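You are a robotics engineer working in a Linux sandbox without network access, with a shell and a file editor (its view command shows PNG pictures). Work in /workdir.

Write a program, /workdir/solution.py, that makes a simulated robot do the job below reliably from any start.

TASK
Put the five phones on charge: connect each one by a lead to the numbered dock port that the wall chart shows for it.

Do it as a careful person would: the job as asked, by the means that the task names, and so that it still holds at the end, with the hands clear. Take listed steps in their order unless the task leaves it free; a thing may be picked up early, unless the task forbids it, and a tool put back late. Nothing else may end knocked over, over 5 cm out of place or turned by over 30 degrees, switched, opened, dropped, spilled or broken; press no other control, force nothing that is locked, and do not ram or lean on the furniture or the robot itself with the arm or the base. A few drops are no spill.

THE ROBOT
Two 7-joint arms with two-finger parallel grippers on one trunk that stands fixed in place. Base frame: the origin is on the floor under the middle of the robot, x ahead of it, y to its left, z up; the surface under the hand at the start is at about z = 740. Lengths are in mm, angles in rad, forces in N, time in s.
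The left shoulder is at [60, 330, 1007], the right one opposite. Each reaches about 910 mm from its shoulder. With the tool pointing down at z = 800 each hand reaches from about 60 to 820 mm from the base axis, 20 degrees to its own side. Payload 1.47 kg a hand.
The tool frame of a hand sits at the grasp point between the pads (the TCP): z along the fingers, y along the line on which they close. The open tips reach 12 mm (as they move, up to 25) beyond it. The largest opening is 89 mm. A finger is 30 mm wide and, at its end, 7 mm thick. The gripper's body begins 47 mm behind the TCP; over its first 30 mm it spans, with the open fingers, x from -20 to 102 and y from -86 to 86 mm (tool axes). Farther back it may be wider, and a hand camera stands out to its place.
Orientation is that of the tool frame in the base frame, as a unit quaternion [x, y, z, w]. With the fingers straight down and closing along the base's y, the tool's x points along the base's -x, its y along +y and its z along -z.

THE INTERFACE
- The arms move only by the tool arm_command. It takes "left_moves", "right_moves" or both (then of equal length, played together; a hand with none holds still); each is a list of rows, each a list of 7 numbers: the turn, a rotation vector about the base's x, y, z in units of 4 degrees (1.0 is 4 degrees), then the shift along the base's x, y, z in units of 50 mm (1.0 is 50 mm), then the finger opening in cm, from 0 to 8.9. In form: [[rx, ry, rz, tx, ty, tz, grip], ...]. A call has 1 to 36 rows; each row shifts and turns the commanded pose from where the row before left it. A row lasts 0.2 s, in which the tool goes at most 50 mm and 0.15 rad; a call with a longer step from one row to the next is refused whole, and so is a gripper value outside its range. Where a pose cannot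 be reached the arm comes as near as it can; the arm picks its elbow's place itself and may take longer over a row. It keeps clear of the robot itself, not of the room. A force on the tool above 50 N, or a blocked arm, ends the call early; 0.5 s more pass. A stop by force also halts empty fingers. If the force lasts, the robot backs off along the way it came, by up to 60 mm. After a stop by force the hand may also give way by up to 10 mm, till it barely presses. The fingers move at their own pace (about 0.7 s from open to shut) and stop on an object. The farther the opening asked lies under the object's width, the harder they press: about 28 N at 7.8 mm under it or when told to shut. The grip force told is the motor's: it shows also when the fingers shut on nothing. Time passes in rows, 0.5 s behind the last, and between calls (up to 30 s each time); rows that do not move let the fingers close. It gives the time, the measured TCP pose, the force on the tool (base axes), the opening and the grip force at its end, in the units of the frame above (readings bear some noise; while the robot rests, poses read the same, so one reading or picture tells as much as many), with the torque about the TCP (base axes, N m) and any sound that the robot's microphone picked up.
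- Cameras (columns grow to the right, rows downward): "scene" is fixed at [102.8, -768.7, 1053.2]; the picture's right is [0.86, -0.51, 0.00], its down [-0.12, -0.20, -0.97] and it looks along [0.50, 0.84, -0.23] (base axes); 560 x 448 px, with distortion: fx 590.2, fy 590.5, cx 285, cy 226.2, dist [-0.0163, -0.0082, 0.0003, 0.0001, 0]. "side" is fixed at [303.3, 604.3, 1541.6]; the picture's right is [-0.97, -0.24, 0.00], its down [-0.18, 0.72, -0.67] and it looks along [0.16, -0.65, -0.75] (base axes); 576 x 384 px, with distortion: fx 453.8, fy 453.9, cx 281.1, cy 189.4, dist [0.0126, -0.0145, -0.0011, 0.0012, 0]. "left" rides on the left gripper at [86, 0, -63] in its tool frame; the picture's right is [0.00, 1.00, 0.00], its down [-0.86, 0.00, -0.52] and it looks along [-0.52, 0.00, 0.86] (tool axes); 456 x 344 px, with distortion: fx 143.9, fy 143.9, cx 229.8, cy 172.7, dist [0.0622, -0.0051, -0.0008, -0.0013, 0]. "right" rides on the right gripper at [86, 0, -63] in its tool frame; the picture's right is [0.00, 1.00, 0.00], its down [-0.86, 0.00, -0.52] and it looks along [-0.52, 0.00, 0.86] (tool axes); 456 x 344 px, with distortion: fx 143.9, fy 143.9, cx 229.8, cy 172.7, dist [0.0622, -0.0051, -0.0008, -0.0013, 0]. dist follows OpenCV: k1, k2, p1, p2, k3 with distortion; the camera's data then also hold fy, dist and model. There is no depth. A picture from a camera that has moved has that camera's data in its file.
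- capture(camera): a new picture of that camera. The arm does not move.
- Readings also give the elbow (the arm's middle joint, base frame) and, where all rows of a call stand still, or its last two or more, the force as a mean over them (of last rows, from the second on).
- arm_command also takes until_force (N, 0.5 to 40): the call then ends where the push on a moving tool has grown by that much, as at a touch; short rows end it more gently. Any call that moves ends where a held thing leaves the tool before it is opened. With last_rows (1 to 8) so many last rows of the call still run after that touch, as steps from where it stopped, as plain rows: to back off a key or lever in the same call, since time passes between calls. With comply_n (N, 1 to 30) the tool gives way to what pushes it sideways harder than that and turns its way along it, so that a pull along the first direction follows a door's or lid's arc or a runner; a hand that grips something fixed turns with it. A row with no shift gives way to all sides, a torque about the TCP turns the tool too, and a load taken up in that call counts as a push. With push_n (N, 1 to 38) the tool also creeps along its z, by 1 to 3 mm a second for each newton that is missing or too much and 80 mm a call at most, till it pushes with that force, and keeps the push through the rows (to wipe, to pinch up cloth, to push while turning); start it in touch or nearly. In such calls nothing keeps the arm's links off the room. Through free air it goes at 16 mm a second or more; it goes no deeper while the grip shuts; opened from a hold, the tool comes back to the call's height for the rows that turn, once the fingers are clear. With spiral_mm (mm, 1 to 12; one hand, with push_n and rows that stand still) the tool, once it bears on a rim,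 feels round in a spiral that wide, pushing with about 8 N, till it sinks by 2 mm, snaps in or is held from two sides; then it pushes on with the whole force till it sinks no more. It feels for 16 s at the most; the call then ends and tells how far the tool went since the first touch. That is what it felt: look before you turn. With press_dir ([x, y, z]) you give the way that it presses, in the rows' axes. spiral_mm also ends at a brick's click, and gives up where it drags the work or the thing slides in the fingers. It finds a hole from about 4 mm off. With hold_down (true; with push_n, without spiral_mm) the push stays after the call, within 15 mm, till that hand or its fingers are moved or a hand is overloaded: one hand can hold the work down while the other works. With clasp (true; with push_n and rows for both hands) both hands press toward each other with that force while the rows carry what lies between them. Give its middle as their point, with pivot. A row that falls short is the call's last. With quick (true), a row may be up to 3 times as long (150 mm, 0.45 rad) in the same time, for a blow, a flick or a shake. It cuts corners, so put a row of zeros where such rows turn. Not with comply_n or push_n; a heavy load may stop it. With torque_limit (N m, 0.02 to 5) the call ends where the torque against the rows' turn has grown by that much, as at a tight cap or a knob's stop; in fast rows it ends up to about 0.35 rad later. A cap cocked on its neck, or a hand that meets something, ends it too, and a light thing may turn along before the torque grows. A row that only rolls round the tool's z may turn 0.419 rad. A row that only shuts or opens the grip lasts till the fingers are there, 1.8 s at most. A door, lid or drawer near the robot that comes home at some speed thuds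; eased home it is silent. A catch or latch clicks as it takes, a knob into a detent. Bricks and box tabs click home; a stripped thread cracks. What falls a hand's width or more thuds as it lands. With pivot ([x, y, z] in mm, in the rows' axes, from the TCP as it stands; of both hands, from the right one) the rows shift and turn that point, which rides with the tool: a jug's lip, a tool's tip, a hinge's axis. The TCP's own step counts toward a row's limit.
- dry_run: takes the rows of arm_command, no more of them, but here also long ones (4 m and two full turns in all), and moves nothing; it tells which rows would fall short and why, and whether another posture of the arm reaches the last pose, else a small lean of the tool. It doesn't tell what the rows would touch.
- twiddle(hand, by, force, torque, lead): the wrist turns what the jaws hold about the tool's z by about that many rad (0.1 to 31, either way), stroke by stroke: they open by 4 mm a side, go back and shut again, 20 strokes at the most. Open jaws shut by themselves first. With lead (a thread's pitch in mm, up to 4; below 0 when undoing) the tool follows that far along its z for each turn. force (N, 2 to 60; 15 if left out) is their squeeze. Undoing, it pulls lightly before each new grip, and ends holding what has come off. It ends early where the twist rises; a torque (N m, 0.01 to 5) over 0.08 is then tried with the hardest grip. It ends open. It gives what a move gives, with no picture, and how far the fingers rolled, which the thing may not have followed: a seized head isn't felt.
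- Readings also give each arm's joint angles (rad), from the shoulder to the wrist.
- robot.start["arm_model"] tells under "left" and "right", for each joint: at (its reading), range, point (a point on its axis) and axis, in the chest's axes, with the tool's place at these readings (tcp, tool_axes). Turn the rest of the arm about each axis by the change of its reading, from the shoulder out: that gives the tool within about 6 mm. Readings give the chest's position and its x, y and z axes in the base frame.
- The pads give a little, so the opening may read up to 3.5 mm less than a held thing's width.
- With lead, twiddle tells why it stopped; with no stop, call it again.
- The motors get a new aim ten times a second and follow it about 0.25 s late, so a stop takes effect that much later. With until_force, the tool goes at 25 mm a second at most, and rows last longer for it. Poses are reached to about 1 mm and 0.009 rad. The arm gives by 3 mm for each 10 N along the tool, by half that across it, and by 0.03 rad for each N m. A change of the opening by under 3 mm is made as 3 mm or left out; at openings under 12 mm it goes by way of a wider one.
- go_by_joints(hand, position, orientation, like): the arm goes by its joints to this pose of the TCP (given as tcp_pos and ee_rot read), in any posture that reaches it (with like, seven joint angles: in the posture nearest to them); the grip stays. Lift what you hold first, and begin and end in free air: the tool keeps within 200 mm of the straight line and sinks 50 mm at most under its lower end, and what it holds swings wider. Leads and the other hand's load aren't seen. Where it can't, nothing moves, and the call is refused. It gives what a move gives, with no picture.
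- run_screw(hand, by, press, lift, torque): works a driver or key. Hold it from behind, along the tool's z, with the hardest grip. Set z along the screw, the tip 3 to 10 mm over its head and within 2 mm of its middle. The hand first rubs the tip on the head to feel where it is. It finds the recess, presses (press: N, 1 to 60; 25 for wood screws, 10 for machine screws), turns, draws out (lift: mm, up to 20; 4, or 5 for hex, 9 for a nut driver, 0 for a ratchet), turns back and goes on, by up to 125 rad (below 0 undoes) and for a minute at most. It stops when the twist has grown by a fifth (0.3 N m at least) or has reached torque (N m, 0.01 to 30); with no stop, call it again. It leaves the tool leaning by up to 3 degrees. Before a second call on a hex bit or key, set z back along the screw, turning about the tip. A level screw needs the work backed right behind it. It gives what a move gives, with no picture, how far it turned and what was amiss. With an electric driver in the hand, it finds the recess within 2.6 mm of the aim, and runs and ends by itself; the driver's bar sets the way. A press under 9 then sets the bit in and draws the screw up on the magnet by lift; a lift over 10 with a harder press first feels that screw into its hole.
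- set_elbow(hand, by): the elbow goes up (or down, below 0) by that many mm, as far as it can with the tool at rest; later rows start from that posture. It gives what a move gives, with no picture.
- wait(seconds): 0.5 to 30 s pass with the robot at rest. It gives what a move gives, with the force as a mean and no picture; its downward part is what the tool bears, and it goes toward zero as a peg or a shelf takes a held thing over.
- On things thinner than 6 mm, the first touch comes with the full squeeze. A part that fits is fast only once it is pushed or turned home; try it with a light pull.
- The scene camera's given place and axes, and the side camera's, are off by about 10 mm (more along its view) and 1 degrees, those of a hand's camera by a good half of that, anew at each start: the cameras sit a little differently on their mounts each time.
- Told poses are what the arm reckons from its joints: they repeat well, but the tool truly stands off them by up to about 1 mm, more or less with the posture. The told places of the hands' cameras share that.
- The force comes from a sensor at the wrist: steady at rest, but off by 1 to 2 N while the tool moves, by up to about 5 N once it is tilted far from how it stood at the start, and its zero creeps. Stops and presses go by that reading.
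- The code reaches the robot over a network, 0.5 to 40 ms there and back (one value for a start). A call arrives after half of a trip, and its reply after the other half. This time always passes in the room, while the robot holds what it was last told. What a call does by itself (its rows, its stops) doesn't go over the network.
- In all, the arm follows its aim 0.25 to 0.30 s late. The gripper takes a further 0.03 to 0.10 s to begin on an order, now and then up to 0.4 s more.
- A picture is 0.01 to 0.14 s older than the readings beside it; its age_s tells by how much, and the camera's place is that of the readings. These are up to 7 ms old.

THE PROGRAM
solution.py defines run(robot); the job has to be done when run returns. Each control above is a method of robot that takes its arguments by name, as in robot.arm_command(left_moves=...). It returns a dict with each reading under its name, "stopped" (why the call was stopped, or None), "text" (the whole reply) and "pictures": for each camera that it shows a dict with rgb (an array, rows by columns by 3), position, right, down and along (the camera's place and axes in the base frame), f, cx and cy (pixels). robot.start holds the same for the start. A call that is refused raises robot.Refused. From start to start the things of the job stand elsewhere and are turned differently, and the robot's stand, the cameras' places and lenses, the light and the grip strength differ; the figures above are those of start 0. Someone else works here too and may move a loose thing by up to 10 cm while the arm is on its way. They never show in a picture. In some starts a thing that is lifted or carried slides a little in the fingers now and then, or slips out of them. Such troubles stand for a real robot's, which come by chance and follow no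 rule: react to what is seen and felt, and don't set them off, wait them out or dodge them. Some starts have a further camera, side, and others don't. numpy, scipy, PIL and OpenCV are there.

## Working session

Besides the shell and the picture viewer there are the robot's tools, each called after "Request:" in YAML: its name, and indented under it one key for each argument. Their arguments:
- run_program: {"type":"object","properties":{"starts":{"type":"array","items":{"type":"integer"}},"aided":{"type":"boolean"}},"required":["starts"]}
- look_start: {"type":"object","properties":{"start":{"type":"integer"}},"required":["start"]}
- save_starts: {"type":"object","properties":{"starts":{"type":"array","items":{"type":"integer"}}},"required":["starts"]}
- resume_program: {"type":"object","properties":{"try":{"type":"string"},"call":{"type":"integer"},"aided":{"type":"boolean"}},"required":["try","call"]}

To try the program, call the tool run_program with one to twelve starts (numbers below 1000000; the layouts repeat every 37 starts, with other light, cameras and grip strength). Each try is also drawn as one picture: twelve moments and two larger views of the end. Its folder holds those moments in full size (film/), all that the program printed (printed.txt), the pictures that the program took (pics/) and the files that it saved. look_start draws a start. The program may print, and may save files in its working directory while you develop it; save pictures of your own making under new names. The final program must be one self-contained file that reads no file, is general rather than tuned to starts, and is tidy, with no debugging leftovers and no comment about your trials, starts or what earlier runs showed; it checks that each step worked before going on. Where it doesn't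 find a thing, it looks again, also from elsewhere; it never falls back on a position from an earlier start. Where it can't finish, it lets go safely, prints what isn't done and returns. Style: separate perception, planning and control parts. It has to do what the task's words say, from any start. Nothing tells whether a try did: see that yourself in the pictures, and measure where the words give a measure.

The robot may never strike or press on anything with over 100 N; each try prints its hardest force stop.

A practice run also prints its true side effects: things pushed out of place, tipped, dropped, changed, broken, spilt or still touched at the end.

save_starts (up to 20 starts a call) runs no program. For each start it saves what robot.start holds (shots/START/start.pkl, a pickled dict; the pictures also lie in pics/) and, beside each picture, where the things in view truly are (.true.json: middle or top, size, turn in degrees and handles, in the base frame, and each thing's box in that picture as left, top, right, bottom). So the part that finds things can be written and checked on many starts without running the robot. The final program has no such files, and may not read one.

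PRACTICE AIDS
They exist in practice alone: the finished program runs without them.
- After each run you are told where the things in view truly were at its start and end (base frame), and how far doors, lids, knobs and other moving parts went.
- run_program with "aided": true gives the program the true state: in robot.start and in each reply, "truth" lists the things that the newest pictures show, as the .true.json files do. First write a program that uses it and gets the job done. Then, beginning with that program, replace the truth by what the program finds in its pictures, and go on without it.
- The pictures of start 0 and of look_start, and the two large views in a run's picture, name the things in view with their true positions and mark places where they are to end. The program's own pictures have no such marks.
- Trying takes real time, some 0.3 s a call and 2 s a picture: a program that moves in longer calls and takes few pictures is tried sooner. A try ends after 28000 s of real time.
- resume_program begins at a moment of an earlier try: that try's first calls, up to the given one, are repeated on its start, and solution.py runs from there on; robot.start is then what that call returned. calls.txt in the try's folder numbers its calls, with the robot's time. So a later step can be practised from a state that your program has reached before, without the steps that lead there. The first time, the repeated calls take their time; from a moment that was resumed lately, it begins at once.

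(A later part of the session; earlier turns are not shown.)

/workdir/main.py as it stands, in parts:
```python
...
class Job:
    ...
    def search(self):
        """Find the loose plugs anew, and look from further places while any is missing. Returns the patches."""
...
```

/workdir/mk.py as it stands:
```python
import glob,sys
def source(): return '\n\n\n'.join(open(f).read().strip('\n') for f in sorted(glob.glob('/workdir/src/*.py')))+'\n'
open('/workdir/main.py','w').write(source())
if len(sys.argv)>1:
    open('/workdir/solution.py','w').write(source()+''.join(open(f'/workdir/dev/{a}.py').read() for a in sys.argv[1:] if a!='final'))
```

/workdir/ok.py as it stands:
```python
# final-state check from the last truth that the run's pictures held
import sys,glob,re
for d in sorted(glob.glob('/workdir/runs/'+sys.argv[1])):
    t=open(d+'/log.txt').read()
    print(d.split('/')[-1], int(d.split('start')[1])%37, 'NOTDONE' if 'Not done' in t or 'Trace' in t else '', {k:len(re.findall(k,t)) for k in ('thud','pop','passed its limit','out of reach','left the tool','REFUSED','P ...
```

```bash
cd /workdir; python sm.py '046*' | cut -c1-200 | tail -5; awk '/GRIP pink lead.s wide/,/TASK black/' runs/046_start328/log.txt | cut -c1-150 | head -60
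```

```text
S15 [("", np.False_), ("", np.False_), ("", np.True_), ("", np.False_), ("", np.True_), ("", np.True_), ("", np.True_), ("", np.False_), ("", np.True_), ("", np.True_)]
 blw[-125 208]#28
piW #29 I [-38 114.9] 39 0.9 err [-0 -0] -180 [738.0, 755.0] GRIP rest 1.2 w 16.0 PUSH stuck (0, 0) [10.8 -1 -1.7] AGAIN home [8 -0.1 -0.9]
 blW#30 whS#31 whW#32
REAL 362 cpu 12
GRIP pink lead's wide plug into port 1 rest 1.2 width 16.0 crowding 0 run [0. 0.]
   #92 arm l t1502 [495.3, 298.0, 813.6] [1.0, -0.2, -0.3] F [0.9, -1.1, -0.1] w 16.0 q -2.5 
   #93 arm l t1504 [506.4, 298.1, 781.8] [1.0, -0.3, -0.2] F [0.8, -0.7, 0.0] w 16.0 q -2.5 
   #94 arm l t1506 [516.8, 297.8, 781.4] [1.0, -0.3, -0.2] F [1.11, -0.76, -0.34] w 16.0 q -2.5 
   #95 arm l t1507 [520.4, 298.0, 781.3] [1.0, -0.3, -0.2] F [0.88, -0.82, 0.14] w 16.0 q -2.5 
   #96 arm l t1509 [520.9, 297.8, 781.5] [0.9, 0.1, -0.2] F [-5.39, -0.62, 3.19] w 16.0 q -2.5 
   #97 arm l t1510 [522.4, 297.3, 782.4] [0.9, 0.2, -0.2] F [-7.91, -0.67, 3.83] w 16.0 q -2.5 
   #98 arm l t1512 [523.4, 297.1, 782.6] [0.8, 0.7, 0.1] F [-13.76, 0.61, 5.32] w 16.0 q -2.5 
   #99 arm l t1514 [523.6, 297.2, 782.8] [0.6, 1.0, 0.2] F [-17.0, -0.79, 4.9] w 16.0 q -2.5 
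   #100 arm l t1515 [524.2, 297.3, 782.8] [0.6, 1.3, 0.2] F [-20.84, -0.43, 5.0] w 16.0 q -2.5 
   #101 arm l t1517 [525.0, 297.3, 782.7] [0.6, 1.8, 0.2] F [-26.5, 0.02, 5.2] w 16.0 q -2.5 
   #102 arm l t1518 [525.6, 297.3, 782.6] [0.5, 2.1, 0.4] F [-30.28, 0.67, 4.89] w 16.0 q -2.5 
   #103 arm l t1520 [525.9, 297.4, 782.7] [0.3, 2.5, 0.2] F [-32.55, -0.9, 2.76] w 16.0 q -2.5 
   #104 arm l t1521 [528.5, 297.3, 781.7] [0.5, 2.7, 0.2] F [-33.24, -0.61, 0.98] w 16.0 q -2.5 
   #105 arm l t1523 [531.3, 297.3, 781.3] [0.3, 2.5, 0.2] F [-34.35, -1.3, -0.3] w 16.0 q -2.5 
   #106 arm l t1524 [531.3, 297.4, 781.3] [0.1, 2.4, 0.3] F [-40.21, -0.44, 2.77] w 16.0 q -2.5 
   #107 arm l t1527 [530.9, 297.3, 780.5] [0.8, -0.0, 0.1] F [-1.04, 0.49, -2.13] w 16.0 q -2.5 
   #108 arm l t1528 [530.7, 297.3, 780.3] [0.9, -0.5, -0.0] F [1.6, -0.5, -3.2] w 16.0 q -2.5 TOUCH
PUSH stuck pink lead's wide plug into port 1 (0, 0) [10.8 -1.  -1.7]
   #109 arm l t1529 [530.5, 297.4, 781.3] [0.9, -0.5, -0.0] F [0.97, -0.76, -0.59] w 22.9 q -2.5 
   #110 arm l t1530 [525.4, 297.0, 781.1] [0.3, 0.1, -0.2] F [1.3, -1.0, 0.0] w 22.9 q -2.5 
   #111 arm l t1532 [524.5, 297.7, 781.4] [0.3, 0.1, -0.2] F [1.32, -0.76, -0.19] w 16.0 q -2.5 
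   #112 arm l t1533 [524.5, 297.7, 781.4] [0.3, 0.1, -0.2] F [1.36, -0.82, -0.22] w 16.0 q -2.5 
   #113 arm l t1534 [524.7, 297.6, 781.5] [0.5, 0.6, 0.0] F [-8.38, 0.91, 4.94] w 16.0 q -2.5 
   #114 arm l t1536 [524.9, 297.6, 781.7] [0.3, 1.0, 0.0] F [-13.53, 0.78, 5.51] w 16.0 q -2.5 
   #115 arm l t1538 [527.1, 297.3, 781.6] [0.2, 1.3, -0.1] F [-13.72, 0.25, 2.96] w 16.0 q -2.5 heard: snap
   #116 arm l t1540 [528.4, 297.4, 780.5] [0.1, 1.9, 0.1] F [-25.59, 1.27, 7.18] w 16.0 q -2.5 
   #117 arm l t1541 [527.9, 297.3, 780.0] [0.5, 0.5, -0.1] F [-0.66, 0.63, 0.04] w 16.0 q -2.5 
AGAIN home [ 8.  -0.1 -0.9]
   #118 arm l t1542 [528.8, 296.9, 781.1] [0.5, 0.5, -0.1] F [0.68, -0.32, -0.63] w 22.9 q -2.5 
   #119 arm l t1543 [528.7, 297.0, 789.9] [0.5, 0.5, -0.1] F [0.7, -0.9, -0.1] w 22.9 q -2.5 
   #120 arm l t1550 [525.7, 296.9, 940.8] [0.5, 0.5, -0.1] F [1.0, -0.8, -0.2] w 30.8 q -2.7 
STATE whS -72,275,2 | whW -72,328,0 | blW -110,222,38
TASK black lead's wide plug into port 4 None
```

```bash
cd /workdir && cat > tmp/st2.py <<'E'
import glob,re,collections
for f in sorted(glob.glob('runs/0[2-4]*/log.txt')):
    if f<'runs/024' or re.search('runs/0(3[1-6]|46)',f): continue
    L=[l for l in open(f) if not l.startswith('   #')]; out=[]
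    for i,l in enumerate(L):
        if l.startswith('TASK'): t=re.match(r"TASK (\w\w)\w+ lead's (\w)",l); t=t[1]+t[2].upper()
        m=re.match(r"INSPECT True.*\[(7\d\d)\.0, (7\d\d)\.0\]",l)
        if m and int(m[2])>=(753 if t[2]=='W' else 752) and 'EDGE' not in l:
            nx=[k for k in L[i+1:i+4]]
            res='S' if any(k.startswith('SEATED') for k in nx[1:2]) else nx[1].split()[1][0] if len(nx)>1 and nx[1].startswith('PUSH') else '-'
            out.append(f'{t}:{int(m[1])-740},{int(m[2])-740}{nx[0][0]}{res}')
    if out: print(f[5:-8],int(f.split('start')[1][:-8])%37,*out)
E
python tmp/st2.py; ls runs/0[2-4]*/log.txt | awk '$0>"runs/024"' | wc -l
```

```text
025_start139 28 blW:-1,14R- blW:-1,13R- blW:-1,14R- blW:-1,13S- blW:-1,13R-
026_start176 28 blW:3,13R- blW:-1,13S-
027_start213 28 blW:-1,13R-
042_start322 26 piS:-2,23R- piS:-2,13R- piW:-2,16R- piW:-3,25R- piW:-3,22R- piW:-3,22Gj piW:-1,32G- piW:-3,31R- piW:-3,30R- piW:-4,30G- piW:-4,30Gj piW:-4,25G-
042_start328 32 blS:-1,13R- blS:-1,14GS
044_start328 32 puW:-2,20S- puW:-2,20S- puW:-2,20R- puS:-1,13R- puS:-2,13Gr puS:-1,14R- puS:-1,14R- puS:-1,14G- puS:-1,13Gj puS:-1,12G- puS:-1,12Gr
044_start360 27 puS:5,16R-
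045_start328 32 piW:-2,15Gj piW:-2,15Gj piW:-3,19Gr piW:-2,16R- piW:-3,25R- piW:-1,14Gr piW:-1,14Gr piW:-3,22Gr piW:-2,16G- piW:-3,23Gr piW:-3,26Gr piW:-2,19G- piW:-1,15Gr
045_start365 32 piW:-1,14GS
045_start439 32 blS:-1,12GS
97
```

```bash
cd /workdir && rm -rf src_047 && cp -r src src_047 && python mk.py dbg wrap
```

```text
(no output)
```

Request:
run_program:
  starts: [439,476,334,335,336,337,338,339,340,341,342,344]
  aided: true

```text
start 439: the program ran to its end; ended at 2047 s after 1064 calls; force stops 0; side effects: none; picture: runs/047_start439/film.png
truly, at the start (base frame, mm): white charging lead middle [384.0, 376.0, 742.0]; wide white plug middle [505.0, 393.0, 744.0], turned -107.0 degrees; slim white plug middle [489.0, 341.0, 744.0], turned -107.0 degrees; black charging lead middle [374.0, 276.0, 742.0]; wide black plug middle [482.0, 230.0, 744.0], turned -127.0 degrees; slim black plug middle [450.0, 186.0, 744.0], turned -127.0 degrees; purple charging lead middle [352.0, 54.0, 743.0]; wide purple plug middle [438.0, 121.0, 744.0], turned -74.0 degrees; slim purple plug middle [476.0, 77.0, 744.0], turned -68.0 degrees; pink charging lead middle [356.0, 52.0, 745.0]; wide pink plug middle [468.0, 40.0, 744.0], turned 87.0 degrees; slim pink plug middle [454.0, -4.0, 744.0], turned 58.0 degrees; grey charging lead middle [367.0, -37.0, 743.0]; wide grey plug middle [474.0, -86.0, 744.0], turned -127.0 degrees; round grey plug middle [444.0, -132.0, 744.0], turned -127.0 degrees; blue cased phone middle [632.0, 349.0, 789.0], turned -90.0 degrees
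truly, at the end (base frame, mm): white charging lead middle [456.0, 269.0, 775.0]; wide white plug middle [534.0, 193.0, 760.0], turned -90.0 degrees; slim white plug middle [538.0, 348.0, 789.0], turned -89.0 degrees; black charging lead middle [456.0, 114.0, 771.0]; wide black plug middle [533.0, -14.0, 761.0], turned -94.0 degrees; slim black plug middle [535.0, 240.0, 789.0], turned -73.0 degrees; purple charging lead middle [438.0, -27.0, 763.0]; wide purple plug middle [534.0, -119.0, 760.0], turned -91.0 degrees; slim purple plug middle [538.0, 38.0, 788.0], turned -90.0 degrees; pink charging lead middle [446.0, 104.0, 747.0]; wide pink plug middle [524.0, 62.0, 746.0], turned 75.0 degrees; slim pink plug middle [531.0, 30.0, 746.0], turned 37.0 degrees; grey charging lead middle [451.0, 5.0, 763.0]; wide grey plug middle [534.0, 88.0, 760.0], turned -88.0 degrees; round grey plug middle [541.0, -67.0, 789.0], turned -90.0 degrees; dust brush middle [312.0, 530.0, 784.0], turned -90.0 degrees

start 476: the program ran to its end; ended at 2030 s after 1062 calls; force stops 0; side effects: none; picture: runs/047_start476/film.png
truly, at the start (base frame, mm): white charging lead middle [384.0, 376.0, 742.0]; wide white plug middle [505.0, 393.0, 744.0], turned -107.0 degrees; slim white plug middle [489.0, 341.0, 744.0], turned -107.0 degrees; black charging lead middle [374.0, 276.0, 742.0]; wide black plug middle [482.0, 230.0, 744.0], turned -127.0 degrees; slim black plug middle [450.0, 186.0, 744.0], turned -127.0 degrees; purple charging lead middle [352.0, 54.0, 743.0]; wide purple plug middle [438.0, 121.0, 744.0], turned -74.0 degrees; slim purple plug middle [476.0, 77.0, 744.0], turned -68.0 degrees; pink charging lead middle [356.0, 52.0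, 745.0]; wide pink plug middle [468.0, 40.0, 744.0], turned 87.0 degrees; slim pink plug middle [454.0, -4.0, 744.0], turned 58.0 degrees; grey charging lead middle [367.0, -37.0, 743.0]; wide grey plug middle [474.0, -86.0, 744.0], turned -127.0 degrees; round grey plug middle [444.0, -132.0, 744.0], turned -127.0 degrees; screen spray middle [312.0, 417.0, 793.0], turned -90.0 degrees
truly, at the end (base frame, mm): white charging lead middle [445.0, 274.0, 762.0]; wide white plug middle [534.0, 193.0, 760.0], turned -91.0 degrees; slim white plug middle [538.0, 349.0, 789.0], turned -89.0 degrees; black charging lead middle [452.0, 122.0, 761.0]; wide black plug middle [534.0, -15.0, 759.0], turned -91.0 degrees; slim black plug middle [538.0, 245.0, 788.0], turned -90.0 degrees; purple charging lead middle [443.0, -20.0, 758.0]; wide purple plug middle [534.0, -119.0, 760.0], turned -91.0 degrees; slim purple plug middle [538.0, 37.0, 789.0], turned -90.0 degrees; pink charging lead middle [321.0, 135.0, 743.0]; wide pink plug middle [446.0, 124.0, 744.0], turned 111.0 degrees; slim pink plug middle [400.0, 235.0, 744.0], turned 126.0 degrees; grey charging lead middle [435.0, -12.0, 754.0]; wide grey plug middle [534.0, 89.0, 760.0], turned -90.0 degrees; round grey plug middle [542.0, -67.0, 789.0], turned -90.0 degrees; dust brush middle [312.0, 530.0, 784.0], turned -90.0 degrees

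start 334: the program ran to its end; ended at 874 s after 459 calls; force stops 0; side effects: none; picture: runs/047_start334/film.png
truly, at the start (base frame, mm): white charging lead middle [323.0, 326.0, 742.0]; wide white plug middle [441.0, 325.0, 744.0], turned -103.0 degrees; slim white plug middle [428.0, 273.0, 744.0], turned -103.0 degrees; black charging lead middle [372.0, 242.0, 742.0]; wide black plug middle [492.0, 253.0, 744.0], turned -105.0 degrees; slim black plug middle [478.0, 200.0, 744.0], turned -105.0 degrees; purple charging lead middle [366.0, 115.0, 742.0]; wide purple plug middle [478.0, 150.0, 744.0], turned -86.0 degrees; slim purple plug middle [482.0, 97.0, 744.0], turned -86.0 degrees; pink charging lead middle [350.0, 20.0, 742.0]; wide pink plug middle [467.0, 35.0, 744.0], turned -96.0 degrees; slim pink plug middle [461.0, -19.0, 744.0], turned -96.0 degrees; grey charging lead middle [354.0, -87.0, 742.0]; wide grey plug middle [471.0, -104.0, 744.0], turned -112.0 degrees; round grey plug middle [454.0, -156.0, 744.0], turned -112.0 degrees; screen spray middle [312.0, 417.0, 793.0], turned -90.0 degrees
truly, at the end (base frame, mm): white charging lead middle [443.0, 274.0, 759.0]; wide white plug middle [534.0, 193.0, 759.0], turned -90.0 degrees; slim white plug middle [538.0, 348.0, 789.0], turned -89.0 degrees; black charging lead middle [466.0, 116.0, 763.0]; wide black plug middle [534.0, -15.0, 759.0], turned -91.0 degrees; slim black plug middle [538.0, 245.0, 789.0], turned -89.0 degrees; purple charging lead middle [428.0, 214.0, 758.0]; wide purple plug middle [534.0, 297.0, 760.0], turned -90.0 degrees; slim purple plug middle [538.0, 141.0, 789.0], turned -90.0 degrees; pink charging lead middle [443.0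, -20.0, 758.0]; wide pink plug middle [534.0, -119.0, 760.0], turned -91.0 degrees; slim pink plug middle [538.0, 37.0, 789.0], turned -90.0 degrees; grey charging lead middle [434.0, -11.0, 754.0]; wide grey plug middle [534.0, 89.0, 760.0], turned -90.0 degrees; round grey plug middle [541.0, -67.0, 789.0], turned -90.0 degrees; dust brush middle [312.0, 530.0, 784.0], turned -90.0 degrees

start 335: the program ran to its end; ended at 1450 s after 739 calls; force stops 0; side effects: none; picture: runs/047_start335/film.png
truly, at the start (base frame, mm): white charging lead middle [310.0, 102.0, 743.0]; wide white plug middle [422.0, 154.0, 744.0], turned -77.0 degrees; slim white plug middle [421.0, 99.0, 744.0], turned -81.0 degrees; black charging lead middle [272.0, 35.0, 743.0]; wide black plug middle [389.0, 37.0, 744.0], turned -100.0 degrees; slim black plug middle [379.0, -16.0, 744.0], turned -105.0 degrees; purple charging lead middle [336.0, -72.0, 743.0]; wide purple plug middle [444.0, -26.0, 744.0], turned -76.0 degrees; slim purple plug middle [453.0, -80.0, 744.0], turned -80.0 degrees; pink charging lead middle [273.0, -130.0, 743.0]; wide pink plug middle [382.0, -155.0, 745.0], turned -124.0 degrees; slim pink plug middle [367.0, -210.0, 744.0], turned -117.0 degrees; grey charging lead middle [257.0, -275.0, 742.0]; wide grey plug middle [375.0, -263.0, 744.0], turned -97.0 degrees; round grey plug middle [372.0, -317.0, 744.0], turned -97.0 degrees; yellow cased phone middle [560.0, -267.0, 789.0], turned -90.0 degrees
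truly, at the end (base frame, mm): white charging lead middle [393.0, 74.0, 760.0]; wide white plug middle [484.0, -7.0, 760.0], turned -90.0 degrees; slim white plug middle [488.0, 149.0, 789.0], turned -89.0 degrees; black charging lead middle [414.0, -83.0, 764.0]; wide black plug middle [484.0, -215.0, 760.0], turned -90.0 degrees; slim black plug middle [488.0, 45.0, 789.0], turned -90.0 degrees; purple charging lead middle [378.0, 14.0, 757.0]; wide purple plug middle [484.0, 97.0, 760.0], turned -90.0 degrees; slim purple plug middle [488.0, -59.0, 789.0], turned -90.0 degrees; pink charging lead middle [392.0, -221.0, 758.0]; wide pink plug middle [484.0, -319.0, 760.0], turned -91.0 degrees; slim pink plug middle [488.0, -163.0, 789.0], turned -90.0 degrees; grey charging lead middle [384.0, -212.0, 754.0]; wide grey plug middle [484.0, -111.0, 760.0], turned -90.0 degrees; round grey plug middle [491.0, -267.0, 789.0], turned -90.0 degrees; cleaning putty pot middle [262.0, 449.0, 761.0], turned -90.0 degrees

start 336: the program ran to its end; ended at 1207 s after 629 calls; force stops 0; side effects: none; picture: runs/047_start336/film.png
truly, at the start (base frame, mm): white charging lead middle [298.0, 220.0, 743.0]; wide white plug middle [378.0, 293.0, 744.0], turned -66.0 degrees; slim white plug middle [421.0, 251.0, 744.0], turned -69.0 degrees; black charging lead middle [287.0, 164.0, 743.0]; wide black plug middle [403.0, 143.0, 744.0], turned -109.0 degrees; slim black plug middle [382.0, 95.0, 744.0], turned -116.0 degrees; purple charging lead middle [334.0, -29.0, 742.0]; wide purple plug middle [440.0, 23.0, 744.0], turned -77.0 degrees; slim purple plug middle [451.0, -30.0, 744.0], turned -77.0 degrees; pink charging lead middle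 [330.0, -132.0, 742.0]; wide pink plug middle [434.0, -76.0, 744.0], turned -75.0 degrees; slim pink plug middle [448.0, -128.0, 744.0], turned -75.0 degrees; grey charging lead middle [321.0, -250.0, 742.0]; wide grey plug middle [420.0, -187.0, 744.0], turned -71.0 degrees; round grey plug middle [442.0, -237.0, 744.0], turned -71.0 degrees; yellow cased phone middle [560.0, -167.0, 789.0], turned -90.0 degrees
truly, at the end (base frame, mm): white charging lead middle [393.0, 174.0, 760.0]; wide white plug middle [484.0, 93.0, 760.0], turned -90.0 degrees; slim white plug middle [488.0, 249.0, 789.0], turned -89.0 degrees; black charging lead middle [413.0, 17.0, 763.0]; wide black plug middle [484.0, -115.0, 760.0], turned -90.0 degrees; slim black plug middle [488.0, 145.0, 789.0], turned -89.0 degrees; purple charging lead middle [378.0, 114.0, 757.0]; wide purple plug middle [484.0, 197.0, 760.0], turned -90.0 degrees; slim purple plug middle [488.0, 41.0, 789.0], turned -90.0 degrees; pink charging lead middle [392.0, -120.0, 758.0]; wide pink plug middle [484.0, -219.0, 760.0], turned -91.0 degrees; slim pink plug middle [488.0, -63.0, 789.0], turned -91.0 degrees; grey charging lead middle [384.0, -111.0, 754.0]; wide grey plug middle [484.0, -11.0, 760.0], turned -90.0 degrees; round grey plug middle [492.0, -167.0, 789.0], turned -90.0 degrees; swab tube middle [262.0, 483.0, 780.0], turned -90.0 degrees

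start 337: the program ran to its end; ended at 878 s after 447 calls; force stops 0; side effects: none; picture: runs/047_start337/film.png
truly, at the start (base frame, mm): white charging lead middle [374.0, 327.0, 742.0]; wide white plug middle [496.0, 331.0, 744.0], turned -123.0 degrees; slim white plug middle [467.0, 286.0, 744.0], turned -123.0 degrees; black charging lead middle [362.0, 182.0, 742.0]; wide black plug middle [478.0, 203.0, 744.0], turned -93.0 degrees; slim black plug middle [475.0, 149.0, 744.0], turned -93.0 degrees; purple charging lead middle [382.0, 40.0, 742.0]; wide purple plug middle [493.0, 78.0, 744.0], turned -84.0 degrees; slim purple plug middle [499.0, 25.0, 744.0], turned -84.0 degrees; pink charging lead middle [394.0, -64.0, 742.0]; wide pink plug middle [507.0, -29.0, 744.0], turned -86.0 degrees; slim pink plug middle [511.0, -83.0, 744.0], turned -86.0 degrees; grey charging lead middle [353.0, -181.0, 742.0]; wide grey plug middle [459.0, -130.0, 744.0], turned -78.0 degrees; round grey plug middle [474.0, -182.0, 744.0], turned -78.0 degrees; screen spray middle [312.0, 367.0, 793.0], turned -90.0 degrees
truly, at the end (base frame, mm): white charging lead middle [448.0, 230.0, 761.0]; wide white plug middle [534.0, 143.0, 760.0], turned -90.0 degrees; slim white plug middle [538.0, 299.0, 789.0], turned -90.0 degrees; black charging lead middle [464.0, 67.0, 763.0]; wide black plug middle [534.0, -65.0, 760.0], turned -90.0 degrees; slim black plug middle [538.0, 195.0, 789.0], turned -89.0 degrees; purple charging lead middle [428.0, 165.0, 757.0]; wide purple plug middle [534.0, 247.0, 760.0], turned -90.0 degrees; slim purple plug middle [538.0, 91.0, 789.0], turned -90.0 degrees; pink charging lead middle [443.0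, -70.0, 758.0]; wide pink plug middle [534.0, -169.0, 760.0], turned -91.0 degrees; slim pink plug middle [538.0, -13.0, 789.0], turned -90.0 degrees; grey charging lead middle [434.0, -61.0, 754.0]; wide grey plug middle [534.0, 39.0, 760.0], turned -90.0 degrees; round grey plug middle [542.0, -117.0, 789.0], turned -90.0 degrees; swab tube middle [312.0, 533.0, 780.0], turned -90.0 degrees

start 338: the program ran to its end; ended at 1196 s after 620 calls; force stops 0; side effects: none; picture: runs/047_start338/film.png
truly, at the start (base frame, mm): white charging lead middle [362.0, 184.0, 743.0]; wide white plug middle [447.0, 263.0, 744.0], turned -61.0 degrees; slim white plug middle [476.0, 217.0, 744.0], turned -61.0 degrees; black charging lead middle [325.0, 125.0, 743.0]; wide black plug middle [444.0, 118.0, 744.0], turned -104.0 degrees; slim black plug middle [426.0, 68.0, 744.0], turned -109.0 degrees; purple charging lead middle [381.0, 7.0, 742.0]; wide purple plug middle [485.0, 63.0, 744.0], turned -75.0 degrees; slim purple plug middle [499.0, 11.0, 744.0], turned -75.0 degrees; pink charging lead middle [364.0, -124.0, 742.0]; wide pink plug middle [468.0, -68.0, 744.0], turned -75.0 degrees; slim pink plug middle [482.0, -120.0, 744.0], turned -75.0 degrees; grey charging lead middle [355.0, -269.0, 742.0]; wide grey plug middle [458.0, -212.0, 744.0], turned -74.0 degrees; round grey plug middle [477.0, -263.0, 744.0], turned -74.0 degrees; screen spray middle [312.0, 317.0, 793.0], turned -90.0 degrees
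truly, at the end (base frame, mm): white charging lead middle [443.0, 174.0, 760.0]; wide white plug middle [534.0, 93.0, 760.0], turned -90.0 degrees; slim white plug middle [538.0, 248.0, 789.0], turned -89.0 degrees; black charging lead middle [464.0, 17.0, 764.0]; wide black plug middle [534.0, -115.0, 760.0], turned -90.0 degrees; slim black plug middle [538.0, 145.0, 789.0], turned -89.0 degrees; purple charging lead middle [428.0, 114.0, 757.0]; wide purple plug middle [534.0, 197.0, 760.0], turned -90.0 degrees; slim purple plug middle [538.0, 41.0, 789.0], turned -90.0 degrees; pink charging lead middle [442.0, -120.0, 758.0]; wide pink plug middle [534.0, -219.0, 760.0], turned -91.0 degrees; slim pink plug middle [538.0, -63.0, 789.0], turned -90.0 degrees; grey charging lead middle [434.0, -111.0, 753.0]; wide grey plug middle [534.0, -11.0, 760.0], turned -90.0 degrees; round grey plug middle [541.0, -166.0, 789.0], turned -90.0 degrees; screen spray middle [312.0, 317.0, 793.0], turned -90.0 degrees

start 339: the program ran to its end; ended at 1230 s after 640 calls; force stops 0; side effects: none; picture: runs/047_start339/film.png
truly, at the start (base frame, mm): white charging lead middle [308.0, 212.0, 742.0]; wide white plug middle [420.0, 248.0, 744.0], turned -86.0 degrees; slim white plug middle [424.0, 194.0, 744.0], turned -86.0 degrees; black charging lead middle [273.0, 111.0, 742.0]; wide black plug middle [389.0, 132.0, 744.0], turned -93.0 degrees; slim black plug middle [386.0, 78.0, 744.0], turned -93.0 degrees; purple charging lead middle [324.0, 50.0, 742.0]; wide purple plug middle [446.0, 57.0, 744.0], turned -114.0 degrees; slim purple plug middle [425.0, 7.0, 744.0], turned -114.0 degrees; pink charging lead middle [277.0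, -140.0, 743.0]; wide pink plug middle [386.0, -79.0, 744.0], turned -69.0 degrees; slim pink plug middle [386.0, -134.0, 744.0], turned -70.0 degrees; grey charging lead middle [252.0, -208.0, 743.0]; wide grey plug middle [363.0, -180.0, 744.0], turned -92.0 degrees; round grey plug middle [373.0, -234.0, 744.0], turned -90.0 degrees; yellow cased phone middle [560.0, -167.0, 789.0], turned -90.0 degrees
truly, at the end (base frame, mm): white charging lead middle [393.0, 172.0, 760.0]; wide white plug middle [484.0, 93.0, 760.0], turned -90.0 degrees; slim white plug middle [488.0, 249.0, 789.0], turned -89.0 degrees; black charging lead middle [414.0, 17.0, 763.0]; wide black plug middle [484.0, -115.0, 760.0], turned -91.0 degrees; slim black plug middle [488.0, 144.0, 789.0], turned -89.0 degrees; purple charging lead middle [380.0, 103.0, 757.0]; wide purple plug middle [484.0, 197.0, 760.0], turned -90.0 degrees; slim purple plug middle [488.0, 41.0, 789.0], turned -90.0 degrees; pink charging lead middle [393.0, -119.0, 758.0]; wide pink plug middle [484.0, -218.0, 760.0], turned -91.0 degrees; slim pink plug middle [488.0, -63.0, 789.0], turned -90.0 degrees; grey charging lead middle [384.0, -110.0, 754.0]; wide grey plug middle [484.0, -11.0, 760.0], turned -90.0 degrees; round grey plug middle [492.0, -167.0, 789.0], turned -90.0 degrees; white caddy middle [447.0, 467.0, 753.0], turned -90.0 degrees

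start 340: the program ran to its end; ended at 921 s after 486 calls; force stops 0; side effects: none; picture: runs/047_start340/film.png
truly, at the start (base frame, mm): white charging lead middle [325.0, 239.0, 742.0]; wide white plug middle [439.0, 267.0, 744.0], turned -89.0 degrees; slim white plug middle [439.0, 213.0, 744.0], turned -89.0 degrees; black charging lead middle [308.0, 100.0, 742.0]; wide black plug middle [411.0, 156.0, 744.0], turned -75.0 degrees; slim black plug middle [425.0, 104.0, 744.0], turned -75.0 degrees; purple charging lead middle [335.0, -2.0, 743.0]; wide purple plug middle [446.0, 23.0, 744.0], turned -84.0 degrees; slim purple plug middle [451.0, -3.0, 744.0], turned -83.0 degrees; pink charging lead middle [333.0, -69.0, 742.0]; wide pink plug middle [450.0, -67.0, 744.0], turned -96.0 degrees; slim pink plug middle [440.0, -119.0, 744.0], turned -102.0 degrees; grey charging lead middle [324.0, -151.0, 742.0]; wide grey plug middle [436.0, -188.0, 744.0], turned -121.0 degrees; round grey plug middle [411.0, -236.0, 744.0], turned -121.0 degrees; yellow cased phone middle [560.0, -167.0, 789.0], turned -90.0 degrees
truly, at the end (base frame, mm): white charging lead middle [393.0, 173.0, 760.0]; wide white plug middle [484.0, 93.0, 760.0], turned -90.0 degrees; slim white plug middle [488.0, 248.0, 789.0], turned -89.0 degrees; black charging lead middle [414.0, 17.0, 763.0]; wide black plug middle [484.0, -115.0, 760.0], turned -90.0 degrees; slim black plug middle [488.0, 145.0, 789.0], turned -89.0 degrees; purple charging lead middle [378.0, 114.0, 757.0]; wide purple plug middle [484.0, 197.0, 760.0], turned -89.0 degrees; slim purple plug middle [488.0, 41.0, 789.0], turned -90.0 degrees; pink charging lead middle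 [393.0, -120.0, 758.0]; wide pink plug middle [484.0, -219.0, 760.0], turned -91.0 degrees; slim pink plug middle [488.0, -63.0, 789.0], turned -90.0 degrees; grey charging lead middle [384.0, -111.0, 754.0]; wide grey plug middle [484.0, -11.0, 760.0], turned -90.0 degrees; round grey plug middle [492.0, -167.0, 789.0], turned -90.0 degrees; white caddy middle [447.0, 467.0, 753.0], turned -90.0 degrees

start 341: the program ran to its end; ended at 1259 s after 658 calls; force stops 0; side effects: none; picture: runs/047_start341/film.png
truly, at the start (base frame, mm): white charging lead middle [353.0, 249.0, 742.0]; wide white plug middle [463.0, 290.0, 744.0], turned -83.0 degrees; slim white plug middle [470.0, 236.0, 744.0], turned -83.0 degrees; black charging lead middle [387.0, 121.0, 742.0]; wide black plug middle [485.0, 185.0, 744.0], turned -70.0 degrees; slim black plug middle [504.0, 135.0, 744.0], turned -70.0 degrees; purple charging lead middle [360.0, 26.0, 743.0]; wide purple plug middle [472.0, 74.0, 744.0], turned -76.0 degrees; slim purple plug middle [470.0, 28.0, 744.0], turned -77.0 degrees; pink charging lead middle [329.0, -37.0, 743.0]; wide pink plug middle [442.0, -22.0, 744.0], turned -96.0 degrees; slim pink plug middle [445.0, -72.0, 744.0], turned -94.0 degrees; grey charging lead middle [358.0, -123.0, 742.0]; wide grey plug middle [475.0, -131.0, 744.0], turned -107.0 degrees; round grey plug middle [463.0, -184.0, 744.0], turned -107.0 degrees; screen spray middle [312.0, 367.0, 793.0], turned -90.0 degrees
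truly, at the end (base frame, mm): white charging lead middle [443.0, 224.0, 760.0]; wide white plug middle [534.0, 143.0, 760.0], turned -90.0 degrees; slim white plug middle [538.0, 299.0, 789.0], turned -89.0 degrees; black charging lead middle [464.0, 67.0, 763.0]; wide black plug middle [534.0, -65.0, 760.0], turned -91.0 degrees; slim black plug middle [538.0, 195.0, 789.0], turned -89.0 degrees; purple charging lead middle [428.0, 164.0, 757.0]; wide purple plug middle [534.0, 247.0, 760.0], turned -90.0 degrees; slim purple plug middle [538.0, 91.0, 789.0], turned -90.0 degrees; pink charging lead middle [442.0, -70.0, 758.0]; wide pink plug middle [534.0, -168.0, 760.0], turned -91.0 degrees; slim pink plug middle [538.0, -13.0, 789.0], turned -90.0 degrees; grey charging lead middle [434.0, -61.0, 754.0]; wide grey plug middle [534.0, 39.0, 760.0], turned -90.0 degrees; round grey plug middle [542.0, -117.0, 789.0], turned -90.0 degrees; dust brush middle [312.0, 480.0, 784.0], turned -90.0 degrees

start 342: the program ran to its end; ended at 943 s after 477 calls; force stops 0; side effects: none; picture: runs/047_start342/film.png
truly, at the start (base frame, mm): white charging lead middle [415.0, 230.0, 742.0]; wide white plug middle [531.0, 250.0, 744.0], turned -93.0 degrees; slim white plug middle [528.0, 196.0, 744.0], turned -93.0 degrees; black charging lead middle [381.0, 137.0, 742.0]; wide black plug middle [496.0, 117.0, 744.0], turned -113.0 degrees; slim black plug middle [475.0, 67.0, 744.0], turned -113.0 degrees; purple charging lead middle [436.0, 29.0, 742.0]; wide purple plug middle [554.0, 26.0, 744.0], turned -105.0 degrees; slim purple plug middle [540.0, -27.0, 744.0], turned -105.0 degrees; pink charging lead middle [382.0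, -63.0, 742.0]; wide pink plug middle [499.0, -78.0, 744.0], turned -111.0 degrees; slim pink plug middle [480.0, -129.0, 744.0], turned -111.0 degrees; grey charging lead middle [369.0, -263.0, 742.0]; wide grey plug middle [456.0, -184.0, 744.0], turned -61.0 degrees; round grey plug middle [486.0, -230.0, 744.0], turned -61.0 degrees; screen spray middle [362.0, 317.0, 793.0], turned -90.0 degrees
truly, at the end (base frame, mm): white charging lead middle [493.0, 174.0, 760.0]; wide white plug middle [584.0, 93.0, 760.0], turned -90.0 degrees; slim white plug middle [588.0, 249.0, 789.0], turned -90.0 degrees; black charging lead middle [514.0, 17.0, 763.0]; wide black plug middle [584.0, -115.0, 760.0], turned -90.0 degrees; slim black plug middle [588.0, 144.0, 789.0], turned -89.0 degrees; purple charging lead middle [478.0, 114.0, 757.0]; wide purple plug middle [584.0, 197.0, 760.0], turned -90.0 degrees; slim purple plug middle [588.0, 41.0, 789.0], turned -90.0 degrees; pink charging lead middle [492.0, -121.0, 758.0]; wide pink plug middle [584.0, -219.0, 760.0], turned -90.0 degrees; slim pink plug middle [588.0, -63.0, 789.0], turned -90.0 degrees; grey charging lead middle [485.0, -112.0, 754.0]; wide grey plug middle [584.0, -11.0, 760.0], turned -90.0 degrees; round grey plug middle [591.0, -167.0, 789.0], turned -90.0 degrees; swab tube middle [362.0, 483.0, 780.0], turned -90.0 degrees

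start 344: the program ran to its end; ended at 878 s after 455 calls; force stops 0; side effects: none; picture: runs/047_start344/film.png
truly, at the start (base frame, mm): white charging lead middle [265.0, 270.0, 742.0]; wide white plug middle [385.0, 271.0, 744.0], turned -108.0 degrees; slim white plug middle [368.0, 220.0, 744.0], turned -108.0 degrees; black charging lead middle [317.0, 95.0, 742.0]; wide black plug middle [426.0, 138.0, 744.0], turned -82.0 degrees; slim black plug middle [435.0, 85.0, 744.0], turned -82.0 degrees; purple charging lead middle [322.0, 20.0, 742.0]; wide purple plug middle [439.0, 31.0, 744.0], turned -98.0 degrees; slim purple plug middle [431.0, -23.0, 744.0], turned -98.0 degrees; pink charging lead middle [333.0, -140.0, 742.0]; wide pink plug middle [430.0, -74.0, 744.0], turned -69.0 degrees; slim pink plug middle [450.0, -124.0, 744.0], turned -69.0 degrees; grey charging lead middle [319.0, -271.0, 742.0]; wide grey plug middle [425.0, -219.0, 744.0], turned -77.0 degrees; round grey plug middle [441.0, -271.0, 744.0], turned -77.0 degrees; yellow cased phone middle [560.0, -167.0, 789.0], turned -90.0 degrees
truly, at the end (base frame, mm): white charging lead middle [393.0, 175.0, 760.0]; wide white plug middle [484.0, 93.0, 760.0], turned -90.0 degrees; slim white plug middle [488.0, 249.0, 789.0], turned -89.0 degrees; black charging lead middle [414.0, 17.0, 762.0]; wide black plug middle [484.0, -115.0, 760.0], turned -90.0 degrees; slim black plug middle [488.0, 145.0, 789.0], turned -89.0 degrees; purple charging lead middle [378.0, 115.0, 757.0]; wide purple plug middle [484.0, 197.0, 760.0], turned -90.0 degrees; slim purple plug middle [488.0, 41.0, 789.0], turned -90.0 degrees; pink charging lead middle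 [393.0, -120.0, 758.0]; wide pink plug middle [484.0, -219.0, 760.0], turned -91.0 degrees; slim pink plug middle [488.0, -63.0, 789.0], turned -91.0 degrees; grey charging lead middle [384.0, -111.0, 754.0]; wide grey plug middle [484.0, -11.0, 760.0], turned -90.0 degrees; round grey plug middle [491.0, -166.0, 789.0], turned -90.0 degrees; swab tube middle [262.0, 483.0, 780.0], turned -90.0 degrees
```

```bash
cd /workdir && python ok.py '047*' && python sm.py '047_start4*' | cut -c1-210
```

```text
047_start334 1  {}
047_start335 2  {}
047_start336 3  {}
047_start337 4  {}
047_start338 5  {}
047_start339 6  {}
047_start340 7  {}
047_start341 8  {'PUSH ': 1}
047_start342 9  {'PUSH ': 1}
047_start344 11  {}
047_start439 32 NOTDONE {}
047_start476 32 NOTDONE {'left the tool': 1}
== 047_start439
S16
TANGLE pi/pu:288,130 pu/pi:182,193 pi/pu:364,342 pi/pu:87,348 gr/pu:240,238 pu/gr:294,178? pi/pi:98,98
 blw[-125 208]#24 grw[-118 -123]#25 grr#26 bls#27 puw#28 pus#29
piW [-72 0] #30 I [-77 -47] -18 0.83 err [0 -0] -180 RELAY to [-72 0] rest 0.0 w 16.1
piS [-72 -52] #31 #32 I [-102 -70] -50 0.81 err [0 -0] -180 RELAY to [-72 -52] rest 0.1 w 12.2
 whw#33 whs#34 grw#35 S36
TANGLE pi/pu:260,178 pu/pi:232,193 pi/pu:144,287 pi/pu:328,322 pi/pi:98,98
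TANGLE comb piS/piW piS/puS piS/puW piW/puS puW/piW
piS [-55 -67.6] #44 I [-73 -49] -25 0.82 err [-0 -0] 179 RELAY to [-55 -67.6] rest 0.0 w 12.2
piW [-110 -41.6] #45 I [-65 -2] 18 0.84 err [0 0] -179 RELAY to [-105 -13.6] rest 0.0 w 16.1
piS [-55 -5.2] #46 #47 I [-98 -57] -21 0.82 err [-0 0] -179 RELAY to [-45 14.8] rest 0.2 w 12.2 SWAPPED
piS [-55 -15.6] #48 I [-45 13] -1 0.85 err [0 -0] -180
 pus[-105 46.4]#49
piS [-55 46.8] #50 #51 I [-77 13] -10 0.84 err [0 0] -180 RELAY to [-45 70.8] rest 0.3 w 12.2 SWAPPED
piS [-55 36.4] #52 I [-45 70] 0 0.85 err [-0 -0.2] -180
puW [-110 62.4] #53 I [-97 89] 23 0.87 RELAY to [-115 102.4] rest 0.2 w 16.1 run [24 -0]
piS [-55 98.8] #54 I [-56 69] -2 0.87 err [0 -0] -180 RELAY to [-75 130.8] rest 0.4 w 12.2 SWAPPED
piW [-55 -67.6] #55 I [-77 -22] -15 0.84 err [-0 0] -180 RELAY to [-55 -63.6] rest 0.0 w 16.1
 pus[-105 -9.6]#56
piW [-55 -5.2] #57 I [-57 -62] -20 0.83 err [0 0] -180 RELAY to [-55 22.8] rest 0.1 w 16.1 SWAPPED
puW [-55 67.6] #58 I [-114 99] 27 0.89 RELAY to [-115 51.6] rest 0.2 w 17.1 c 40 run [6] S59
puW [-55 67.6] #63 I [-114 49] 0 0.88 S64
puW [-55 67.6] #68 I [-114 49] 0 0.88 RELAY to [-125 91.6] rest 2.4 w 16.4 c 123 run [6]
piW [-110 41.6] #69 I [-53 22] 5 0.79 err [0 0] -180 RELAY to [-135 25.6] rest 0.2 w 16.1
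puW [-55 5.2] #70 I [-124 90] 4 0.84 RELAY to [-55 -2.8] rest 0.3 w 16.1 SWAPPED
puS [-72 -52] #71 #72 I [-92 -18] 13 0.73 RELAY to [-72 -52] rest 0.0 w 12.2 run [-18 -0]
piW [-72 37.4] #73 I [-111 22] 17 0.89 err [0 -0] 179 RELAY to [-82 29.4] rest 0.1 w 16.1 run [30] S74
TANGLE
 grR#82 puS#83 puW#84
piW [-72 104] #85 I [-81 29.7] 0 0.86 err [-0 0] -180 RELAY to [-62 56] rest 0.1 w 16.1
 grW#86
piW [-72 104] #87 I [-61 55] 3 0.87 err [-1 -0] -179 [746.0, 759.0]
piW [-72 104] #88 I [-61 56] 3 0.87 err [-0 -1] -179 [746.0, 759.0]
piS #89 I [-74 57.7] 166 0.89 err [4 -2.5] 8 S90
piS #94 #95 I [-74 58] 176 0.9 err [2 -2] -2 S96
piS #100 #101 I [-74 58] 166 0.9 err [3 -2] 8 RELAY to [-109 20] rest 7.9 w 17.8 c 78 run [6 -0] S102
 blS#106
whS #107 I [-71 276] 0 0.92
 blw[-125 208]#108 whS#109 whW#110
blW #111 I [-103 231] 38 0.89 GRIP rest 0.4 w 16.8 run [-90.9 -10.3] S112
 blW#116
piS #117 I [-69 58] 145 0.8 err [2 -5] 39 RELAY to [-84 12] rest 7.0 w 17.8 c 109 run [-24 -0] S118
piS #122 I [-69 58] 145 0.79 err [2 -5] 39 RELAY to [-84 12] rest 7.5 w 17.8 c 76 run [-24] S123
piS #127 I [-69 58] 145 0.78 err [2 -5] 39 RELAY to [-84 12] rest 3.5 w 0.0 c 112 run [24] S128
piS #132 I [-49 44] -14 0.9 err [-0 0] -179 RELAY to [-82 4] rest -0.4 w 12.2 run [-24]
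piS #133 I [-81 3] -11 0.87 err [0 -0] -179 RELAY to [-146 67] CORD [-177 38] rest 1.2 w 2.8 c 12 S134
piS #138 I [-156 34] -31 0.86 err [1 0.1] -179 [740.0, 750.0] GRIP rest 0.1 w 3.1 run [-63.3 -25] S139
piS #143 I [-37 -12] -65 0.5 err [14 -0] -180 [739.0, 753.0] RELAY to [-132 -16.5] CORD [-65 52] rest -0.0 w 2.4 S144
piS #148 I [-73 -18] -14 0.89 err [1 0] -180 [739.0, 752.0] GRIP rest 0.3 w 2.8 run [-96.5 -22.4] S149
piS #153 I [-39 -21] 148 0.72 err [-39 19] -21 [739.0, 752.0] S154
Stopped: GiveUp('dev abort') Not seen to be home: whS. Not seen to be home: whW. Not seen to be home: blS. Not seen to be home: blW. Not seen to be home: puS. Not seen to be home: puW. Not done: piS. Not done: 
REAL 2389 cpu 110
== 047_start476
S16
TANGLE pi/pu:289,127 pu/pi:182,192 pi/pu:362,341 pi/pu:83,351 gr/pu:240,238? gr/pu:179,292? pi/pi:98,98
 blw[-125 208]#24 grw#25 grr[-82 -167.9]#26 bls#27 puw#28 pus#29
piW [-72 0] #30 I [-77 -47] -18 0.83 err [0 0] -180 RELAY to [-72 0] rest -0.1 w 16.0
piS [-72 -52] #31 #32 I [-101 -69] -51 0.83 err [-0 0] -180 RELAY to [-72 -52] rest 0.2 w 12.5
 grw#33 whw#34 whs#35 S36
TANGLE pi/pu:261,178 pu/pi:232,196 pi/pu:144,290 pi/pu:329,322 pi/pi:100,100
TANGLE comb piS/piW piS/puS piS/puW piW/puS puW/piW
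piS [-55 -67.6] #44 I [-72 -51] -22 0.84 err [-0 1] -180 RELAY to [-55 -67.6] rest 0.0 w 12.5
piW [-110 -41.6] #45 I [-63 -2] 19 0.85 err [1 0.7] -180 RELAY to [-105 -13.6] rest -0.1 w 16.0
piS [-55 -5.2] #46 #47 I [-102 -54] -21 0.84 err [0 1] -180 RELAY to [-55 10.8] rest 0.0 w 12.5 SWAPPED
piS [-55 -15.6] #48 I [-55 10] 0 0.86 err [0 1] -180 RELAY to [-45 12.4] rest 0.2 w 12.5 c 1
 pus[-105 42.4]#49
piS [-55 46.8] #50 #51 I [-81 11] -9 0.85 err [0 -0] -180 RELAY to [-45 70.8] rest 0.1 w 12.5 SWAPPED
piS [-55 36.4] #52 I [-45 69] 0 0.79 err [0 1] -180 RELAY to [-45 60.4] rest 0.2 w 12.5
puW [-110 62.4] #53 I [-98 86] 22 0.77 RELAY to [-105 94.4] rest 0.0 w 16.0 run [12]
piS [-55 98.8] #54 I [-52 62] -5 0.78 err [1 0] -180 RELAY to [-55 122.8] rest 0.1 w 12.5 SWAPPED
piW [-55 -67.6] #55 I [-76 -24] -19 0.85 err [1 0] -180 RELAY to [-55 -63.6] rest -0.2 w 16.0
 pus[-105 -1.6]#56
piW [-55 -5.2] #57 I [-54 -63] -22 0.86 err [0 0] -180 RELAY to [-55 30.8] rest 0.0 w 16.0 SWAPPED
puW [-55 67.6] #58 I [-106 91.7] 18 0.85 RELAY to [-115 59.6] rest -0.1 w 17.2 c 27 run [6] S59
puW [-55 67.6] #63 I [-116 57] 0 0.79 !!#459 stopped in row 2 (left hand): the held t RELAY to [-125 99.6] rest 2.1 w 16.0 c 36 run [6]
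piW [-110 41.6] #64 I [-52 30] 8 0.81 err [0 1] -180 RELAY to [-115 37.6] rest 0.0 w 16.0
puW [-55 5.2] #65 I [-125 99] 4 0.72 RELAY to [-55 9.2] rest -0.3 w 16.0 SWAPPED
puS [-72 -52] #66 #67 I [-94 -10] 9 0.8 RELAY to [-72 -52] rest 0.1 w 12.5
piS [-72 24] #68 I [-72 73] 11 0.8 err [1 0] -179 RELAY to [-72 24] rest 0.1 w 12.5
piW [-72 104] #69 I [-106 36] 26 0.91 err [2 1] 179 RELAY to [-125 76.8] CORD [-211 57] rest -0.4 w 2.4 S70
piW [-72 104] #74 I [-106 48] -19 0.86 err [2 1] -180 RELAY to [-72 104] rest -0.6 w 2.4 c 1 run [-90 32] S75
piS [-72 52] #79 #80 I [-34 81] -162 0.89 err [7 8] -71 [739.0, 753.0] S81
piS [-72 52] #85 I [-35 82] -163 0.89 err [7 9] -70 [739.0, 753.0] S86
piS [-72 52] #90 I [-34 81] -165 0.89 err [7 8] -68 [739.0, 753.0] RELAY to [-72 44] rest -0.3 w 6.0 c 141 run [42] S91
piW [-98 105] #95 I [-26 73] -45 EDGE 0.79 err [-49 -37] -22 RELAY to [-72 121.8] CORD [-54 95] rest -0.2 w 2.4 S96
piW [-125 104] #100 I [-73 136] 27 0.54 err [-59 -23] -109 RELAY to [-165 128] rest -0.2 w 12.5 run [-18 -0] S101
TANGLE
 grR#113 puS#114 puW#115 grW#116
piS #117 I [-108 92] 54 0.95 err [2 63] 137 GRIP rest -0.2 w 16.0 c 9 S118
piS #122 I [-75 51] 34 0.94 err [-13 116] 169 GRIP rest 0.1 w 16.0 c 13 S123
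piS #127 I [-83 74] 42 0.95 err [-5 94] 165 GRIP rest -0.1 w 16.0 c 9 S128
 blS#132
whS #133 I [-72 274.9] 0 0.91
 blw[-125 208]#134 whS#135 whW#136
blW #137 I [-107 224] 41 0.84 err [2 0] 1 RELAY to [-115 244] CORD [-169 160] rest -0.4 w 2.8 S138
 blW#142
piS #143 I [-72 35] 29 0.95 err [-12 133] -171 GRIP rest 0.3 w 16.0 c 4 S144
piS #148 I [-62 59] 36 0.94 err [-16 119] 179 GRIP rest 0.3 w 16.0 c 4 S149
Stopped: GiveUp('dev abort') Not seen to be home: whS. Not seen to be home: whW. Not seen to be home: blS. Not seen to be home: blW. Not seen to be home: puS. Not seen to be home: puW. Not done: piS. Not done: 
REAL 2234 cpu 121
```

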